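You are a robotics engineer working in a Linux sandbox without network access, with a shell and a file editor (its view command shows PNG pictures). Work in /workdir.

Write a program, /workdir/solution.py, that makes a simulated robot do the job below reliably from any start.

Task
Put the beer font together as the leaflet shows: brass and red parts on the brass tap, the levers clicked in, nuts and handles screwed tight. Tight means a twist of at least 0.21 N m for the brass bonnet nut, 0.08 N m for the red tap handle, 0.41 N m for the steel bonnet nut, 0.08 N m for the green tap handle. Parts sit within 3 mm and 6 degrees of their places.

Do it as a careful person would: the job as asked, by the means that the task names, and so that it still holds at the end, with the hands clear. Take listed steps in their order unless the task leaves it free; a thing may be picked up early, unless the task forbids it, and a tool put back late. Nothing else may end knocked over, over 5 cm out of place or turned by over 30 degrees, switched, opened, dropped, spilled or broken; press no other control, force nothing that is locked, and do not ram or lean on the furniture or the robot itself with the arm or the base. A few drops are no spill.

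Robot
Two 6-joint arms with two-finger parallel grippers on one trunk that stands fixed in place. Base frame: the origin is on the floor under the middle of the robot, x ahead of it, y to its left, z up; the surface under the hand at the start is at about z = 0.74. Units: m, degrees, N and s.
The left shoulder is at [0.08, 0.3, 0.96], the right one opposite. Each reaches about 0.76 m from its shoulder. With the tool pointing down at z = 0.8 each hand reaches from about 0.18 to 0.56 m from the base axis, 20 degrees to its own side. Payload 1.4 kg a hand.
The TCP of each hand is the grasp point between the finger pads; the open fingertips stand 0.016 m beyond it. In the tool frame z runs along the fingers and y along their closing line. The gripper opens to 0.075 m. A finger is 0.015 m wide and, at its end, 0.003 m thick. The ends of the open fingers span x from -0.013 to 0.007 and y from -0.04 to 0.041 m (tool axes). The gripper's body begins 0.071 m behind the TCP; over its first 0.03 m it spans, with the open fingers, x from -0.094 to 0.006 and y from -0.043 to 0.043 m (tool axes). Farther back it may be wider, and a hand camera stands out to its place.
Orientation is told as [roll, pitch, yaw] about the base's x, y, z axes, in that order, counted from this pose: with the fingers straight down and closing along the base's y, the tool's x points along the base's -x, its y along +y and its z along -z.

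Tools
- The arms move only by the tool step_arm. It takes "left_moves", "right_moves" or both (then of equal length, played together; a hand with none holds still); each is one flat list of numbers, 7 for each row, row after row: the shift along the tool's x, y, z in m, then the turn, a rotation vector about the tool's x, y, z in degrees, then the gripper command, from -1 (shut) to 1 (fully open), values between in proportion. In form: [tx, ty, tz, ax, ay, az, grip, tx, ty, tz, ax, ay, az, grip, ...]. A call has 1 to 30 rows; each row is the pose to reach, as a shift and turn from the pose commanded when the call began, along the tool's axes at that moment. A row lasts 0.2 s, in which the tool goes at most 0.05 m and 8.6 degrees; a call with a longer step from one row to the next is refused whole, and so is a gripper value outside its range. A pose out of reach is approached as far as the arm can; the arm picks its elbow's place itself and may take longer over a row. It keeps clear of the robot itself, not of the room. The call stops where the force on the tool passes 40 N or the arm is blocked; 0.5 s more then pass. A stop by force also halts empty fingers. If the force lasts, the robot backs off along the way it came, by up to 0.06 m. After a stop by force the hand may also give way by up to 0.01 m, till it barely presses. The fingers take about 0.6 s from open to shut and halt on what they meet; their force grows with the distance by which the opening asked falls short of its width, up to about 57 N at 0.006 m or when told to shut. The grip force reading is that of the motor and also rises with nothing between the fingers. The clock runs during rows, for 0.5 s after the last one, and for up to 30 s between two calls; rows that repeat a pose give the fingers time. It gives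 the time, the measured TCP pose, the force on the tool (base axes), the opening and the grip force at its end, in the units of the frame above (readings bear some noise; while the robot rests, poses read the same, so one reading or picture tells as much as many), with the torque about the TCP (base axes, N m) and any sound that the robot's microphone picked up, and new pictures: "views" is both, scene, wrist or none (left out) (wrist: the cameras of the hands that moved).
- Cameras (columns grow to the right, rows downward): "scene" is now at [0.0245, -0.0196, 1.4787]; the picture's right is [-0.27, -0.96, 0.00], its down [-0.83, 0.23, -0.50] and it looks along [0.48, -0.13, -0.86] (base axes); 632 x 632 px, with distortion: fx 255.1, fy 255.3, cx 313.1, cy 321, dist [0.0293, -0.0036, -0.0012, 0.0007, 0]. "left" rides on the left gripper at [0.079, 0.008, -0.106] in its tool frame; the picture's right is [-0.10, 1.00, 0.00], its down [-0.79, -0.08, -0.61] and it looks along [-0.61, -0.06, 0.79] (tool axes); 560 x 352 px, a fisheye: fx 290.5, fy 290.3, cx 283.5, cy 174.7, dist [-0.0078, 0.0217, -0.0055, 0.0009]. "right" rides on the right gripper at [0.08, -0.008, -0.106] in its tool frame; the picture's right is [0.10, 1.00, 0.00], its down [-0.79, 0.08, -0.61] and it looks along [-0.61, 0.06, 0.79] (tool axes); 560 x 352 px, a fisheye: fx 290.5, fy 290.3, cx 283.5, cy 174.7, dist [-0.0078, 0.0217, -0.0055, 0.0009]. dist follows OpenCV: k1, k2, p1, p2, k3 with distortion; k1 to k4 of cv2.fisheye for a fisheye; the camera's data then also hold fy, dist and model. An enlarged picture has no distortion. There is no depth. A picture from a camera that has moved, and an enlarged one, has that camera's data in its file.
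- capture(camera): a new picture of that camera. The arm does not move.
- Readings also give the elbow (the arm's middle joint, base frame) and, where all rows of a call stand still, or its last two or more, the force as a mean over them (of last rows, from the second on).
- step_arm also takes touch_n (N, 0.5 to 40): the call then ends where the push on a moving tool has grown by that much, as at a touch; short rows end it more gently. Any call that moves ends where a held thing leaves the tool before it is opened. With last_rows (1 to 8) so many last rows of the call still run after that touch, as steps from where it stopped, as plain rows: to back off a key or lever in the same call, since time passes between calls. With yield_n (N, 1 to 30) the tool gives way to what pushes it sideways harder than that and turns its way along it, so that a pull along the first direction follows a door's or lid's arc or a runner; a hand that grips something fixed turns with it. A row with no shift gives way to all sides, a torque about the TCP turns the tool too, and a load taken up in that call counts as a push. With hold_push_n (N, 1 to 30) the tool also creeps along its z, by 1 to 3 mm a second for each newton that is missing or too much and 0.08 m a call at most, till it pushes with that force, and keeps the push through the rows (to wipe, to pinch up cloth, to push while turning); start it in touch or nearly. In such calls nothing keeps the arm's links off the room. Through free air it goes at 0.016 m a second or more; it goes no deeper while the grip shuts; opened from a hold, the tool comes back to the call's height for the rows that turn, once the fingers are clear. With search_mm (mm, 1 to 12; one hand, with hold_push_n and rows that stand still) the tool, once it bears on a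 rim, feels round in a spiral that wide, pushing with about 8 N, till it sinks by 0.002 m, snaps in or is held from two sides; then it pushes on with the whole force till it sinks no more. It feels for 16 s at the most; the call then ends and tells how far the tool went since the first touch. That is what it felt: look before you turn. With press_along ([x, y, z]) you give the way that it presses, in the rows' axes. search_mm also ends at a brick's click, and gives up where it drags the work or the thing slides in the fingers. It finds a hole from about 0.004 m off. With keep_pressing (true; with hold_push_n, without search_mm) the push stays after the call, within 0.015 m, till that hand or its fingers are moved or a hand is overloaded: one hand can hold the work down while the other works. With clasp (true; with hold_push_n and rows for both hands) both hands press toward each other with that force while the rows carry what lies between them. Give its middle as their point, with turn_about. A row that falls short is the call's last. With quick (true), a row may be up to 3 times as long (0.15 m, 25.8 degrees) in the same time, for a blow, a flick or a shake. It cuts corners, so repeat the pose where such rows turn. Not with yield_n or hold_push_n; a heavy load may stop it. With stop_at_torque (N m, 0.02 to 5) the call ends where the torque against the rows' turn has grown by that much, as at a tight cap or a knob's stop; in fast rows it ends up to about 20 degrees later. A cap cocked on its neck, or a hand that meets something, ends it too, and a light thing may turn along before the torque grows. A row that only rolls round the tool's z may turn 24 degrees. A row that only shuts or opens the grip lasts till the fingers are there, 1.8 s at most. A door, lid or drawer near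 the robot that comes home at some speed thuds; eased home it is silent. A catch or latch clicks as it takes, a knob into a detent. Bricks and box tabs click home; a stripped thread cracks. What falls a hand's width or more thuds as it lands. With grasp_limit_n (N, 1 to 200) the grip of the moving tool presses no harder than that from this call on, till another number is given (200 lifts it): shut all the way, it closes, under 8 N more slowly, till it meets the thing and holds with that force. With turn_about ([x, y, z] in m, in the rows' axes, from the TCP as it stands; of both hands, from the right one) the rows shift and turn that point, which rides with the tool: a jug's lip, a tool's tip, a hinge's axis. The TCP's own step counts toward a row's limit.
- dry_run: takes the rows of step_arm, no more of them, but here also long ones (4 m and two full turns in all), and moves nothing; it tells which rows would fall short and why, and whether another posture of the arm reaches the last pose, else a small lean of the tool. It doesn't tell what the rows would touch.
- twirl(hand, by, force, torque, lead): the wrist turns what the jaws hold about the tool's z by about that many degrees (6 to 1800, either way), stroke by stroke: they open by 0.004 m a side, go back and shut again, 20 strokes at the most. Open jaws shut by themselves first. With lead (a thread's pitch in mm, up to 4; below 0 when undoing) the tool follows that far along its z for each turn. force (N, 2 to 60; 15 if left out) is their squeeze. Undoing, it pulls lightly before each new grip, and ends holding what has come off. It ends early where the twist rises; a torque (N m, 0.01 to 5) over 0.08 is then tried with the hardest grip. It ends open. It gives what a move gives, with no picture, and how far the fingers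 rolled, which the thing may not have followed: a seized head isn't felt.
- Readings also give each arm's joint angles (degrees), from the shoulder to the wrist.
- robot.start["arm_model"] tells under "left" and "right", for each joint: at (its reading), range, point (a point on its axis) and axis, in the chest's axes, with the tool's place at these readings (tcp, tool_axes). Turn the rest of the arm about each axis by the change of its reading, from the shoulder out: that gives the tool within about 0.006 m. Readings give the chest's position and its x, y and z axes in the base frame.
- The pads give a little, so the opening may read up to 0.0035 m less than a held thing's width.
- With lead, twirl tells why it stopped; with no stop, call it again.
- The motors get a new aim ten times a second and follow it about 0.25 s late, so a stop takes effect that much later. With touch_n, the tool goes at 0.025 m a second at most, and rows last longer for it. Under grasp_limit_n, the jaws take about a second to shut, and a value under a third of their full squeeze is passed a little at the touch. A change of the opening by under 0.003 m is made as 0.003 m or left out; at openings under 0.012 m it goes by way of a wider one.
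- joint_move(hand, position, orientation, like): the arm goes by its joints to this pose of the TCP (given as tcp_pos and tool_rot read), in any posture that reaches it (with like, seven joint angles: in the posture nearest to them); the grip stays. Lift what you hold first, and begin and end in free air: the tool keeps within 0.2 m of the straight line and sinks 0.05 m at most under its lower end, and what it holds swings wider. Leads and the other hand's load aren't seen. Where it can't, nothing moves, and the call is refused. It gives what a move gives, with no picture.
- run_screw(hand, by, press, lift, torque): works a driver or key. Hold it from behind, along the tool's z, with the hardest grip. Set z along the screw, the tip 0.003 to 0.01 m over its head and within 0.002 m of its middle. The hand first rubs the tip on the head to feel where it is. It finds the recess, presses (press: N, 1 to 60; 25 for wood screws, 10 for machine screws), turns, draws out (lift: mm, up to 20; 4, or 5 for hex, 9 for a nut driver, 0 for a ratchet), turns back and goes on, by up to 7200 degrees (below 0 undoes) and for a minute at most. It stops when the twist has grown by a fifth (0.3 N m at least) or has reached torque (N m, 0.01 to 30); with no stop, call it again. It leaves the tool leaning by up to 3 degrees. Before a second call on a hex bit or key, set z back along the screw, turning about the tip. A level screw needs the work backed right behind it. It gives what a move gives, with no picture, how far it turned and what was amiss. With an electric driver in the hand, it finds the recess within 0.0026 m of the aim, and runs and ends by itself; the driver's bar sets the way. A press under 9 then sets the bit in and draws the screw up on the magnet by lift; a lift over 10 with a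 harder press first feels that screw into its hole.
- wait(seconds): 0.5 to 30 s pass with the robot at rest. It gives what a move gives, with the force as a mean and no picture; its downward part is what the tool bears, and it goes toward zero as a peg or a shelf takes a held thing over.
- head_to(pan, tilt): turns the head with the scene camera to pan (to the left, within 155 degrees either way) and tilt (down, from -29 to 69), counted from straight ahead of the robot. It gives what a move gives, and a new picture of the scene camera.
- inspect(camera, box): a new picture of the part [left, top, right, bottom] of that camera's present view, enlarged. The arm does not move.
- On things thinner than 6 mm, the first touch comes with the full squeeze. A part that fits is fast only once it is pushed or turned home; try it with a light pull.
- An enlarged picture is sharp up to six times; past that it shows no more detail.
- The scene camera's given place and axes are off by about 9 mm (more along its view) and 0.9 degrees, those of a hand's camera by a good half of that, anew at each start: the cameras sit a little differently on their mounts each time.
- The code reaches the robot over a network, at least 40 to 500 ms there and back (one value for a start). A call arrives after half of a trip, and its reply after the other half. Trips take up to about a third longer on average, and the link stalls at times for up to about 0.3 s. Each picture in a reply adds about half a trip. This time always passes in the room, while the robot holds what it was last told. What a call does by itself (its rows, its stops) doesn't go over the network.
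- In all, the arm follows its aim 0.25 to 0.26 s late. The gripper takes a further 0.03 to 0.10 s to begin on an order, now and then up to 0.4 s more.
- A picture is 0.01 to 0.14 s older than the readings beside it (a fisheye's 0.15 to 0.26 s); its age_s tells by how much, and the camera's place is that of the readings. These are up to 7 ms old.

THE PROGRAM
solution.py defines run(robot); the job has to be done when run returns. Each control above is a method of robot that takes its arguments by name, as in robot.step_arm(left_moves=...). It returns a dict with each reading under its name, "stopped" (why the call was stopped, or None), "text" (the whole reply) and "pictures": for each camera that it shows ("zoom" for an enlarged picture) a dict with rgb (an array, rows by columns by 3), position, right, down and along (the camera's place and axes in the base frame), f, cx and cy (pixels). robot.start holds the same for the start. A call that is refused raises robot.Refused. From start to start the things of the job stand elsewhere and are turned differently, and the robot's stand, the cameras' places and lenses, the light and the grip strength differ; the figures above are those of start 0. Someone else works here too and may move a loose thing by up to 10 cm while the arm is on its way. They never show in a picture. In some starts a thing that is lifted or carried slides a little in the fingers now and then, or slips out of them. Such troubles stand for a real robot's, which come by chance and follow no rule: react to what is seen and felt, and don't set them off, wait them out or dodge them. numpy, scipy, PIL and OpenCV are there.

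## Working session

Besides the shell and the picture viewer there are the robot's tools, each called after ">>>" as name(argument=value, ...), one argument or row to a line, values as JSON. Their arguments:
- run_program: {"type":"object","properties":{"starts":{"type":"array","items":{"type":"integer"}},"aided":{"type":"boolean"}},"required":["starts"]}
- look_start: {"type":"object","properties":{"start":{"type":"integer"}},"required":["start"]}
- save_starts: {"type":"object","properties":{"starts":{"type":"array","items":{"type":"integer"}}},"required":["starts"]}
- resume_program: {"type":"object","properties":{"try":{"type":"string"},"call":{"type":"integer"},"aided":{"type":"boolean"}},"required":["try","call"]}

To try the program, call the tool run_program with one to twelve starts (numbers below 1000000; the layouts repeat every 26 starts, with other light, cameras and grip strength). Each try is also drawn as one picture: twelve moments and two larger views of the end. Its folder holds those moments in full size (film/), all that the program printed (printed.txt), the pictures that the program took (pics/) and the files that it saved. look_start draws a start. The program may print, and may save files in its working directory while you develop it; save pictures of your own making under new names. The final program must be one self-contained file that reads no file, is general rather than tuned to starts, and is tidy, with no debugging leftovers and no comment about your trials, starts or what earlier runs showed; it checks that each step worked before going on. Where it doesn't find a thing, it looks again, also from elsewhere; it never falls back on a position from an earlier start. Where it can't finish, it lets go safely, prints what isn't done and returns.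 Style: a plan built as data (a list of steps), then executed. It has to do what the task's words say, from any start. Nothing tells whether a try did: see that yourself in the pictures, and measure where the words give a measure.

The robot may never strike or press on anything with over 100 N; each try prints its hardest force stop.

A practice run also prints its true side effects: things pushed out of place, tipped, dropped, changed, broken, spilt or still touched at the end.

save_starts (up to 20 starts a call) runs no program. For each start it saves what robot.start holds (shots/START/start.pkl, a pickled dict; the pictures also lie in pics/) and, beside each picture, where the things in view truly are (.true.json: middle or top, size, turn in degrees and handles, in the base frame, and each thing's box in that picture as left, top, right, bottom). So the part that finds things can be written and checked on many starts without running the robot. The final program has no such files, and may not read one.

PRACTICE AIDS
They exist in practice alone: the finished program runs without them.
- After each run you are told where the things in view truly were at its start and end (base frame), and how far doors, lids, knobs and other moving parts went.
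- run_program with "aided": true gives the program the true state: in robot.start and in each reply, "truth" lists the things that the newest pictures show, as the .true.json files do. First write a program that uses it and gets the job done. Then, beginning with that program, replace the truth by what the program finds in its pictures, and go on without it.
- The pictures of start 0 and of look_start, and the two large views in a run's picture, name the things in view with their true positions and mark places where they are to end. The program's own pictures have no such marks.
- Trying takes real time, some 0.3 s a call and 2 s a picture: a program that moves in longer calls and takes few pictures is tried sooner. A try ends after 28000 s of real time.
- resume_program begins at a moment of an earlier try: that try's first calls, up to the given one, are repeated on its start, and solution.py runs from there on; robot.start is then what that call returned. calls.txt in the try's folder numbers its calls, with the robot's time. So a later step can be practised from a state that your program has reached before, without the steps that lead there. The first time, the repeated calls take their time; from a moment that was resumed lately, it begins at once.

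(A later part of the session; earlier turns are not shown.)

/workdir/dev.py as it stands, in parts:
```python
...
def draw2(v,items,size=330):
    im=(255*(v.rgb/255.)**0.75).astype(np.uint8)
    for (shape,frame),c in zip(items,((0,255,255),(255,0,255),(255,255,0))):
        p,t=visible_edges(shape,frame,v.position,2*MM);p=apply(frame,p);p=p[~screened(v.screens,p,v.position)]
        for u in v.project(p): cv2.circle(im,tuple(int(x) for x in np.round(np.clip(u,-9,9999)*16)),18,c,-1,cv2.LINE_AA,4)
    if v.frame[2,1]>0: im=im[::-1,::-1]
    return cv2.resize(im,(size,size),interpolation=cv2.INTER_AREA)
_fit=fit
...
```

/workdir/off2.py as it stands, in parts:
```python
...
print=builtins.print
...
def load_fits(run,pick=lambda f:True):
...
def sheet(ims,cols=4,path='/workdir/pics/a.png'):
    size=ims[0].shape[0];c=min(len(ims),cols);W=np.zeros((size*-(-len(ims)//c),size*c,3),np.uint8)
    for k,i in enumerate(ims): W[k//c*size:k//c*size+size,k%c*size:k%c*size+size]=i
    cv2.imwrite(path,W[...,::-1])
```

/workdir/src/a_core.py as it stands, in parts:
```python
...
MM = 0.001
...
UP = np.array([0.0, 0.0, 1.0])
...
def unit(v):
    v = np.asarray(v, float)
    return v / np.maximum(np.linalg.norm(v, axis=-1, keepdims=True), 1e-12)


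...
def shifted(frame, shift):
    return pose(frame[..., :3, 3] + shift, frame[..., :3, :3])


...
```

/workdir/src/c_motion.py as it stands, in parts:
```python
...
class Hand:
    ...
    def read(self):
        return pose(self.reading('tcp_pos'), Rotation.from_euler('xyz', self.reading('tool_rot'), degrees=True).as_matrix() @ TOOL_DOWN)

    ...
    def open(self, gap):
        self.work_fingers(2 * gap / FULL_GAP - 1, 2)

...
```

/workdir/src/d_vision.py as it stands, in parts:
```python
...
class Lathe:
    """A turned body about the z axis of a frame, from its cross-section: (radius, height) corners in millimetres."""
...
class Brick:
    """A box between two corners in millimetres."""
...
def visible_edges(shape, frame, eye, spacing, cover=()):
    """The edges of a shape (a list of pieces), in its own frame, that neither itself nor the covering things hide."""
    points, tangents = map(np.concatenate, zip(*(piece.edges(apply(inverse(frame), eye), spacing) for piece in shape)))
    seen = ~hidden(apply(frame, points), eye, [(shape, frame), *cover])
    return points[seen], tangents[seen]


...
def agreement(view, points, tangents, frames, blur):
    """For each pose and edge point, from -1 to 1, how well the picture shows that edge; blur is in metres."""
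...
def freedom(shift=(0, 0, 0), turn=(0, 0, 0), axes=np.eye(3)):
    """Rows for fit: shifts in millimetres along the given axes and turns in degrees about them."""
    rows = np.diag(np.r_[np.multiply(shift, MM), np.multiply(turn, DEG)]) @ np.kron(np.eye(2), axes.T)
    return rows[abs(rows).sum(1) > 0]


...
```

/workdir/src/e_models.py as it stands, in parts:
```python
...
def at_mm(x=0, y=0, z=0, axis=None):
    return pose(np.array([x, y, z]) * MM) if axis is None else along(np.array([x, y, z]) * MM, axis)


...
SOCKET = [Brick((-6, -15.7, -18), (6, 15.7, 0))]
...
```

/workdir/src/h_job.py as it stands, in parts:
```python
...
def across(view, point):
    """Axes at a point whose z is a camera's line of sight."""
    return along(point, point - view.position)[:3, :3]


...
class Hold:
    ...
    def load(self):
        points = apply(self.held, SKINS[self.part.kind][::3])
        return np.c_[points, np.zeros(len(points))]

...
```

```bash
cd /workdir; for s in 1 6 7; do grep -h "seen\|on tap\|way" runs/037_start$s/notes.txt | awk '{n=substr($1,2)+0} n<200' | sed 's/  */ /g;s/\[ /[/g;s/ \]/]/g' | cut -c1-150 | head -19; echo; done
```

```text
[92] way red badge left tap m 1.15 w 61 at [604. 106.1 797.5] take head -19 lean 73 side 0 leave head 0 lean 72 side 0
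[107] seen [-4.1 -3.7 14.3] tilt [3.3 0.3] err [-0.3 -3.9 -0.6] F [0. 0.5 -0.2] gap 60.8 true [0.609, -0.031, 1.048] yaw -90.0 tilt 2
[111] seen [-0.2 0.7 4.5] tilt [-0.1 0.3] err [-0.4 -4. -0.6] F [-1.2 0.3 -0.4] gap 60.8 true [0.61, -0.027, 1.039] yaw -90.0 tilt 2
[115] seen [0.8 0.9 -1.8] tilt [-0.3 0.4] err [-0.3 -3.4 0.] F [0.8 -0.3 0.9] gap 60.8 true [0.611, -0.027, 1.032] yaw -90.0 tilt 2
[119] seen [0.9 0.6 -3.4] tilt [-0.2 0.2] err [0.2 -1.9 -0.2] F [-0.3 1.7 -1.1] gap 60.8 true [0.611, -0.027, 1.031] yaw -90.0 tilt 2
[123] seen [0.5 0.4 -15.7] tilt [-0.5 0.2] err [-0.2 -3.3 -0.] F [1.2 -0.7 0.1] gap 60.8 true [0.611, -0.027, 1.018] yaw -90.0 tilt 2
[128] on tap -17.1 (-16.5) score 0.59 true [0.612, -0.028, 1.017] yaw -90.0 tilt 0
[128] way green badge right tap m 1.19 w 61 at [532.1 -487.6 797.5] take head -4 lean 58 side 0 leave head 0 lean 58 side 0
[144] seen [-0.6 2.4 16.7] tilt [2.7 -0.4] err [2.7 2.3 1.1] F [1.4 1. 0.] gap 60.8 true [0.612, -0.15, 1.05] yaw -91.0 tilt 1
[148] seen [-0.8 -0. 2.9] tilt [-0.4 -0.6] err [2.4 2.2 0.9] F [0.8 0.5 0.4] gap 60.8 true [0.61, -0.152, 1.037] yaw -90.0 tilt 2
[152] seen [-0.8 -0.4 3.6] tilt [3.8 -0.2] err [4. 2.5 0.7] F [1.3 -0.1 -0.9] gap 60.8 true [0.611, -0.152, 1.038] yaw -90.0 tilt 2
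[156] seen [-1.8 -0.2 8.6] tilt [2.8 0.1] err [5.3 2.3 1.4] F [-1.1 0.5 0.1] gap 60.8 true [0.609, -0.152, 1.043] yaw -92.0 tilt 6
[160] seen [3. -0.3 6.5] tilt [-7.1 0.3] err [2.1 2.4 0.5] F [-1.1 0.8 -0.2] gap 60.8 true [0.608, -0.152, 1.041] yaw -93.0 tilt 9
[164] seen [2.7 -0.8 0.1] tilt [-6.4 0.3] err [1.8 1.9 2.9] F [-1.9 -0.6 2.9] gap 60.8 true [0.609, -0.152, 1.034] yaw -93.0 tilt 8
[168] seen [-0.9 0.1 1.4] tilt [1.9 0.1] err [2.4 2.1 1.5] F [0.6 0.9 0.7] gap 60.8 true [0.611, -0.152, 1.035] yaw -90.0 tilt 1
[172] seen [-1.6 0.6 7.6] tilt [2.1 -0.5] err [3.2 2.2 1.8] F [0.5 1. 0.] gap 60.8 true [0.609, -0.152, 1.042] yaw -90.0 tilt 4
[176] seen [-0.1 -0.3 6.1] tilt [0.3 -0.2] err [3.4 2.2 1.8] F [0.3 -0.2 1.7] gap 60.8 true [0.609, -0.152, 1.041] yaw -92.0 tilt 6
[180] seen [-0.4 -0.4 -2.] tilt [0.8 -0.3] err [2.9 2.4 2.3] F [-2.4 -0.1 1.4] gap 60.8 true [0.609, -0.153, 1.032] yaw -92.0 tilt 5
[184] seen [-1.2 -0.1 -8.2] tilt [1.8 -0.3] err [3. 1.5 1.] F [0. 0.5 -1.] gap 60.8 true [0.61, -0.152, 1.026] yaw -91.0 tilt 4

[91] way red badge left tap m 0.24 w 61 at [665.1 293.4 797.5] take head -8 lean 70 side -48 leave head 1 lean 69 side -48
[107] seen [-1.1 0.6 12.6] tilt [3.3 -0.2] err [2. -0.5 0.1] F [0.9 -0.1 0.2] gap 60.5 true [0.712, 0.072, 1.046] yaw -89.0 tilt 2
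[111] seen [-0.1 -1.1 3.] tilt [0.2 0.] err [1.9 -1.3 -0.1] F [1.5 -0.8 -0.5] gap 60.5 true [0.711, 0.071, 1.037] yaw -89.0 tilt 1
[115] seen [1.2 0.1 4.5] tilt [-0. -0.] err [2.1 -1.6 -0.6] F [1. 0. -0.8] gap 60.5 true [0.712, 0.072, 1.039] yaw -90.0 tilt 1
[119] seen [0.9 0.3 4.] tilt [-0.1 0.2] err [2.2 -1.2 -0.8] F [1.4 -0.2 -0.6] gap 60.5 true [0.712, 0.073, 1.038] yaw -89.0 tilt 1
[123] seen [0.5 -1.1 3.7] tilt [0.4 0.2] err [1.9 -1.5 -0.9] F [2.4 0.6 0.2] gap 60.5 true [0.712, 0.071, 1.038] yaw -90.0 tilt 1
[127] seen [-0.6 -0.5 -1.9] tilt [-0.5 0.2] err [2. -1.3 -0.2] F [1.9 -0.4 0.1] gap 60.5 true [0.71, 0.072, 1.032] yaw -90.0 tilt 2
[131] seen [0.6 -0. -1.3] tilt [-0.4 -0.3] err [2.1 -1. 0.3] F [0. -0.4 -0.4] gap 60.5 true [0.711, 0.072, 1.032] yaw -89.0 tilt 2
[135] seen [0.4 0.2 3.7] tilt [0. -0.2] err [2.1 -1.3 -0.7] F [1.6 -0.8 0.5] gap 60.5 true [0.711, 0.072, 1.038] yaw -90.0 tilt 1
[139] seen [0.3 -0. -5.9] tilt [-0.3 -0.1] err [1.9 -0.8 -0.5] F [2.6 -0.2 0.3] gap 60.5 true [0.711, 0.072, 1.028] yaw -90.0 tilt 1
[143] seen [0.5 -0. -12.5] tilt [-0.5 -0.1] err [1.4 -1.4 0.1] F [0.3 -0.2 -0.1] gap 60.5 true [0.711, 0.072, 1.022] yaw -90.0 tilt 2
[148] seen [0.8 -0.2 -15.8] tilt [-1.2 0.] err [1.9 -0.1 0.2] F [-2.5 -0.4 -0.1] gap 60.5 true [0.711, 0.072, 1.018] yaw -90.0 tilt 2
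[153] on tap -17.7 (-16.5) score 0.64 true [0.712, 0.072, 1.017] yaw -90.0 tilt 0
[153] way green badge right tap m 0.28 w 61 at [597.4 -332.7 797.5] take head 12 lean 74 side 48 leave head 1 lean 74 side 48
[169] seen [1.8 2.8 11.7] tilt [2.2 -0.7] err [3.2 0.9 -0.7] F [0.4 1.3 -1.5] gap 60.5 true [0.714, -0.048, 1.046] yaw -92.0 tilt 1
[173] seen [-1.6 -0.2 1.6] tilt [1.3 -0.4] err [2.9 1.2 -2.] F [2. 0. -0.6] gap 60.5 true [0.71, -0.052, 1.036] yaw -90.0 tilt 1
[177] seen [-0.7 -0.9 4.6] tilt [0.1 0.1] err [3. 1.1 -1.8] F [2.3 0.6 -1.1] gap 60.5 true [0.71, -0.052, 1.04] yaw -90.0 tilt 2
[181] seen [-0.6 0.4 3.4] tilt [0.1 -0.1] err [2.9 1.3 -2.1] F [0.9 0.2 -0.2] gap 60.5 true [0.71, -0.051, 1.038] yaw -90.0 tilt 2
[185] seen [-0.8 -0.3 -2.5] tilt [-0.1 -0.2] err [3. 1.3 -1.5] F [1.1 0.4 1.2] gap 60.5 true [0.71, -0.052, 1.032] yaw -90.0 tilt 2

[92] way red badge right tap m 0.81 w 61 at [531.5 195.5 797.5] take head -2 lean 70 side 30 leave head 2 lean 69 side 30
[109] seen [-2.1 2.1 14.9] tilt [2.5 0.3] err [0.1 2.4 1.5] F [1.4 0.6 0.] gap 60.5 true [0.66, -0.026, 1.049] yaw -90.0 tilt 2
[113] seen [-1.9 -0.8 3.1] tilt [0.7 0.2] err [-0.3 2.2 1.4] F [2.1 0.9 0.4] gap 60.5 true [0.659, -0.028, 1.037] yaw -90.0 tilt 1
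[117] seen [-0.6 -0.1 4.1] tilt [-0. -0.2] err [-0.5 2.3 1.5] F [1.9 1.2 -0.2] gap 60.5 true [0.66, -0.028, 1.038] yaw -90.0 tilt 1
[121] seen [0.1 -0.8 -1.1] tilt [-0.5 -0.3] err [-0. 1.8 2.9] F [0.8 1.5 0.9] gap 60.5 true [0.66, -0.029, 1.032] yaw -90.0 tilt 1
[125] seen [0.9 -0.3 -2.3] tilt [-0.7 -0.5] err [0.1 1.1 2.3] F [1.6 0.4 0.4] gap 60.5 true [0.661, -0.028, 1.031] yaw -89.0 tilt 2
[129] seen [-1.9 0.8 2.6] tilt [0.7 0.2] err [-0.3 2.6 1.9] F [1.1 1.4 0.2] gap 60.5 true [0.659, -0.027, 1.036] yaw -90.0 tilt 1
[133] seen [-0.1 0.2 4.2] tilt [0.1 0.2] err [-0.3 2.7 1.6] F [1.8 0.9 0.7] gap 60.5 true [0.661, -0.028, 1.038] yaw -90.0 tilt 2
[137] seen [0.7 -0.4 -3.2] tilt [-0.6 0.] err [-0.5 2.2 2.] F [1.2 1. -0.6] gap 60.5 true [0.661, -0.028, 1.03] yaw -90.0 tilt 2
[141] seen [0.7 -0.5 -14.4] tilt [-1.1 -0.2] err [-0.5 2. 2.] F [0.7 0.7 0.5] gap 60.5 true [0.661, -0.028, 1.02] yaw -90.0 tilt 2
[146] seen [1.5 -0.5 -17.7] tilt [-1.4 -0.4] err [-0.5 1.6 2.] F [1.2 0. 0.4] gap 60.5 true [0.661, -0.028, 1.017] yaw -90.0 tilt 2
[151] on tap -17.6 (-16.5) score 0.66 true [0.66, -0.028, 1.017] yaw -90.0 tilt 4
[151] way green badge right tap m 1.14 w 61 at [637.8 -460.6 797.5] take head 6 lean 65 side -0 leave head 2 lean 65 side 0
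[166] seen [4.3 3.1 14.8] tilt [0.7 -0.3] err [4.9 2.9 2.4] F [2. 1. 0.8] gap 60.7 true [0.665, -0.149, 1.048] yaw -91.0 tilt 1
[170] seen [-4.5 0.6 2.8] tilt [6.5 -0.5] err [6.4 3.1 1.5] F [1.5 0.8 0.5] gap 60.7 true [0.659, -0.152, 1.037] yaw -90.0 tilt 0
[174] seen [0.5 -0.8 8.2] tilt [0.9 -0.1] err [7.1 2.6 1.8] F [0. 0.4 0.3] gap 60.7 true [0.659, -0.153, 1.043] yaw -92.0 tilt 7
[178] seen [-0.5 -0.4 5.8] tilt [0.1 -0.] err [7.2 2.5 1.7] F [-0.1 0. 0.3] gap 60.7 true [0.657, -0.152, 1.041] yaw -92.0 tilt 8
[182] seen [-0.4 -0.5 -3.2] tilt [-2.3 -0.] err [4.5 2.2 2.1] F [-1.6 0. 0.4] gap 60.7 true [0.657, -0.152, 1.032] yaw -92.0 tilt 8
[186] seen [-0.7 -0.1 -2.4] tilt [1.4 -0.2] err [4.3 2. 4.7] F [-3.5 -0.4 4.9] gap 60.7 true [0.659, -0.152, 1.032] yaw -92.0 tilt 4
```

```bash
cd /workdir; for s in 1 2 3 5 6 7 9; do grep -B6 -m2 "on tap" runs/037_start$s/notes.txt | grep -v register | awk '/height_on_tap/&&!s{print;s=1} /on tap/{print;s=0}' | sed 's/  */ /g;s/\[ /[/g;s/ \]/]/g;s/fit height_on_tap//;s/true.*yaw//' | paste - - ; done; python3 - <<'X'
import pickle,cv2,numpy as np
ims=[]
for run,ns in(('037_start1',(107,152,160)),('037_start7',(146,170,178))):
    ims+=[cv2.resize(cv2.imdecode(j,1),(330,330)) for n,j in pickle.load(open(f'runs/{run}/shots.pkl','rb')) if n in ns]
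W=np.vstack([np.hstack(ims[k:k+4]) for k in(0,4,8)]);cv2.imwrite('pics/a.png',W)
X
```

```text
[128]  0.59 d [0.5 -0.2 -0.6] r [-0. 0.7 0.] 0.3s	[128] on tap -17.1 (-16.5) score 0.59  -90.0 tilt 0
[198]  0.63 d [0.9 0. -0.6] r [0. -1.7 -0.] 0.3s	[198] on tap -17.1 (-16.5) score 0.63  -90.0 tilt 3
[137]  0.64 d [0.5 -0. -0.7] r [0.1 1.1 0.] 0.3s	[137] on tap -17.2 (-16.5) score 0.64  -90.0 tilt 0
[169]  0.54 d [0.3 0.1 -1.4] r [-0. 1. -0.] 0.3s	[169] on tap -17.9 (-16.5) score 0.54  -90.0 tilt 0
[132]  0.59 d [0.7 -0.1 -0.9] r [-0.1 -0.2 -0.] 0.3s	[132] on tap -17.4 (-16.5) score 0.59  -90.0 tilt 0
[173]  0.58 d [0.7 0.2 -1.] r [-0.4 0.6 -0.] 0.3s	[173] on tap -17.5 (-16.5) score 0.58  -90.0 tilt 0
[138]  0.62 d [0.1 -0. -0.7] r [0.4 1.4 -0.] 0.3s	[138] on tap -17.2 (-16.5) score 0.62  -90.0 tilt 0
[187]  0.58 d [0.9 0.2 -0.8] r [0.3 1. -0.] 0.3s	[187] on tap -17.3 (-16.5) score 0.58  -90.0 tilt 0
[153]  0.64 d [0.4 -0.3 -1.2] r [0.4 0.2 0.] 0.3s	[153] on tap -17.7 (-16.5) score 0.64  -90.0 tilt 0
[199]  0.59 d [0.5 0.2 -0.6] r [0.1 -2.3 0.] 0.3s	[199] on tap -17.1 (-16.5) score 0.59  -90.0 tilt 4
[151]  0.66 d [0.5 -0.1 -1.1] r [0.2 -2.3 0.] 0.3s	[151] on tap -17.6 (-16.5) score 0.66  -90.0 tilt 4
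[196]  0.61 d [0.9 0.2 -0.5] r [-0.7 0.9 0.] 0.3s	[196] on tap -17.0 (-16.5) score 0.61  -91.0 tilt 0
[126]  0.68 d [0.7 0.5 -1.1] r [0.5 0.7 0.] 0.3s	[126] on tap -17.6 (-16.5) score 0.68  -90.0 tilt 0
[163]  0.65 d [0.1 0.3 -1.3] r [-0.3 1.1 -0.] 0.3s	[163] on tap -17.8 (-16.5) score 0.65  -90.0 tilt 0
```

View /workdir/pics/a.png

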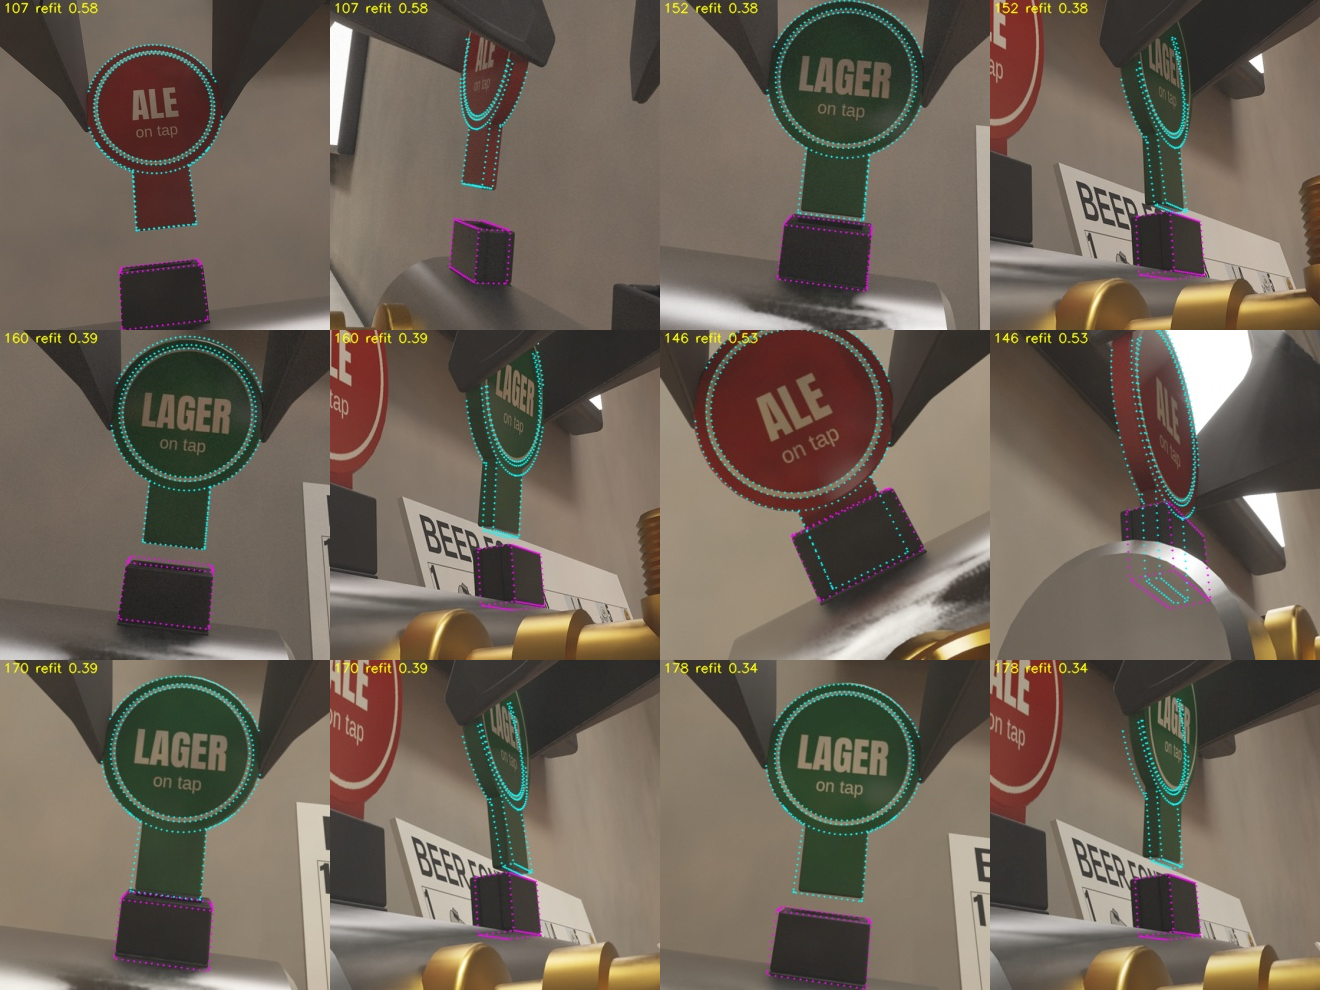

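```bash
cd /workdir; cat > t57.py <<'X'
exec(open('off2.py').read())
import off2
V=[]
for s,ns in {1:[128],2:[137,169],3:[132,173],5:[138,187],6:[153],7:[196],9:[126,163]}.items():
    F=load_fits(f'037_start{s}',lambda f:f['who']=='height_on_tap' and f['n'] in ns)
    for n in ns:
        f=[f for f in F if f['n']==n][0]
        for v in f['views']: V.append((v,f['cover'][0][1]))
def shape(p):
    df,db,tf,tb,zc,R,w,r1,r2=p
    return [Lathe([(0,df),(r1,df),(r2,df),(R,df),(R,db),(0,db)],at_mm(z=zc,axis=(1,0,0))),Brick((tf,-w,0),(tb,w,24))]
def score(p,blur):
    sh=shape(p);tot=0
    for v,M in V:
        P=shifted(M,UP*-16.5*MM)
        pts,tan=visible_edges(sh,P,v.position,1.5*MM,[(SOCKET,M)])
        tot+=agreement(v,pts,tan,P,blur).sum()
    return tot/len(V)
p=np.array([-3,3,-2,2,52,31,12,26,27.45])
for blur,steps in((0.6*MM,(-1.5,-1,-.5,.5,1,1.5)),(0.4*MM,(-1,-.5,.5,1)),(0.25*MM,(-.5,-.25,.25,.5)),(0.25*MM,(-.2,-.1,.1,.2))):
    best=score(p,blur)
    for k in range(len(p)):
        q0=p.copy()
        for d in steps:
            q=q0.copy();q[k]+=d
            s=score(q,blur)
            if s>best: best,p=s,q
    print(best,np.round(p,2).tolist(),flush=True)
V.sort(key=lambda x:-abs(unit(x[0].position-x[1][:3,3])[1]))
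sheet([draw2(v,[(shape(p),shifted(M,UP*-16.5*MM)),(SOCKET,M)],632)[200:,100:532] for v,M in V[:8]],4)
X
python3 t57.py
```

```text
322.997508879432 [-2.0, 4.0, -2.0, 3.5, 51.0, 31.0, 12.0, 27.0, 26.95]
272.48130663985535 [-1.5, 4.0, -1.5, 3.5, 51.0, 31.0, 12.0, 26.0, 25.95]
220.00165928740805 [-1.5, 4.0, -1.75, 3.75, 51.0, 31.0, 12.0, 26.0, 25.95]
224.32475941204657 [-1.7, 4.1, -1.75, 3.75, 51.0, 30.8, 11.8, 25.9, 25.85]
```

View /workdir/pics/a.png

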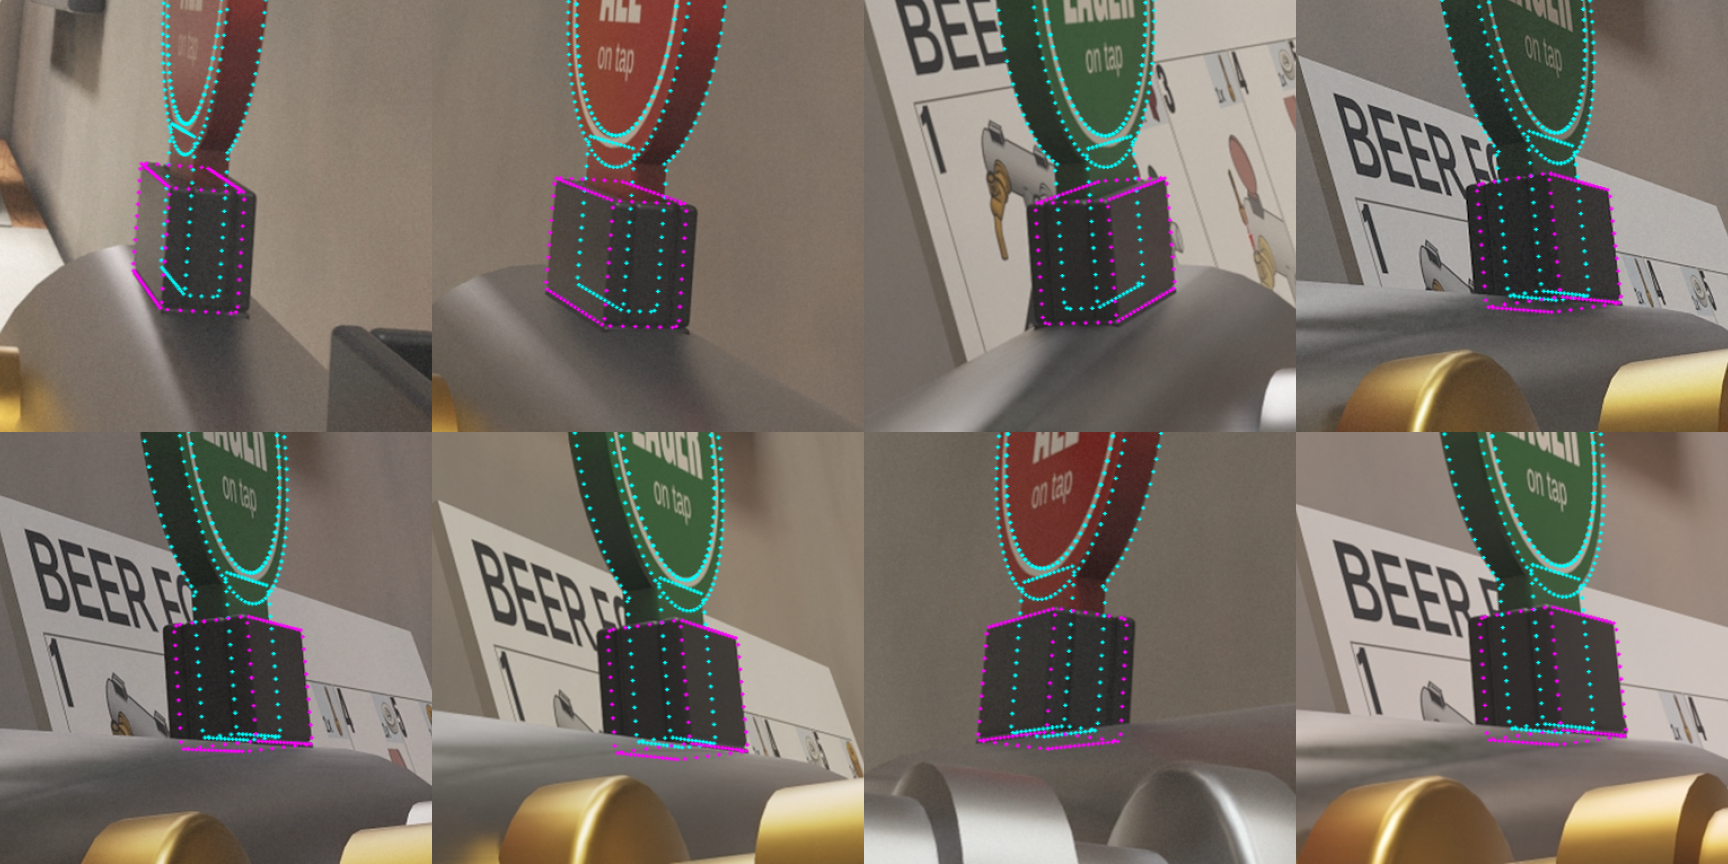

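```bash
cd /workdir; cat > t58.py <<'X'
exec(open('off2.py').read())
import off2
V=[]
for s in(1,2,3,5,9):
    F=load_fits(f'037_start{s}',lambda f:f['who']=='register' and f['shape'][0][0]=='Brick' and f['s']>0.3)
    V+=F[::5]+F[1::5]
print(len(V))
def score(hx,hy,lo):
    return np.mean([off2._fit(f['views'],[Brick((-hx,-hy,lo),(hx,hy,0))],f['P']@at_mm(x=hx-6),freedom((.4,.4,0),axes=across(f['views'][0],f['P'][:3,3])),blurs=(0.3*MM,),cover=f['cover'][:1])[1] for f in V])
for a in[(6,15.7,-18),(6.7,15.7,-18),(7,15.7,-18),(7.3,15.7,-18),(7,15.4,-18),(7,16,-18),(7,15.7,-17),(7,15.7,-16),(7,15.7,-19)]: print(a,'%.3f'%score(*a))
V=[]
for s in(1,2,3,5,9):
    F=load_fits(f'037_start{s}',lambda f:f['who']=='refit' and f['n']<125 and len(f['a'][0])==2 and f['s']>0.45)
    V+=F[:3]
def score(t,zc,w,R,r1,r2):
    sh=[Lathe([(0,-3),(r1,-3),(r2,-3),(R,-3),(R,3),(0,3)],at_mm(z=zc,axis=(1,0,0))),Brick((-t,-w,0),(t,w,23))]
    return np.mean([off2._fit(f['views'],sh,f['P'],freedom((.7,.4,.5),(.5,1,.5)),(0,0,30*MM),blurs=(0.5*MM,0.3*MM),cover=f['cover'])[1] for f in V])
for a in[(2,52,12,31,26,27.45),(2.9,52,12,31,26,27.45),(2.9,52.5,12,31,26,27.45),(2.9,51.5,12,31,26,27.45),(2.9,52,11.7,31,26,27.45),(2.9,52,12,30.7,26,27.45),(2.9,52,12,31,25.7,27.2)]: print(a,'%.3f'%score(*a))
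X
python3 t58.py
```

```text
59
(6, 15.7, -18) 0.490
(6.7, 15.7, -18) 0.535
(7, 15.7, -18) 0.542
(7.3, 15.7, -18) 0.486
(7, 15.4, -18) 0.543
(7, 16, -18) 0.524
(7, 15.7, -17) 0.515
(7, 15.7, -16) 0.461
(7, 15.7, -19) 0.502
(2, 52, 12, 31, 26, 27.45) 0.657
(2.9, 52, 12, 31, 26, 27.45) 0.690
(2.9, 52.5, 12, 31, 26, 27.45) 0.687
(2.9, 51.5, 12, 31, 26, 27.45) 0.674
(2.9, 52, 11.7, 31, 26, 27.45) 0.688
(2.9, 52, 12, 30.7, 26, 27.45) 0.673
(2.9, 52, 12, 31, 25.7, 27.2) 0.674
```

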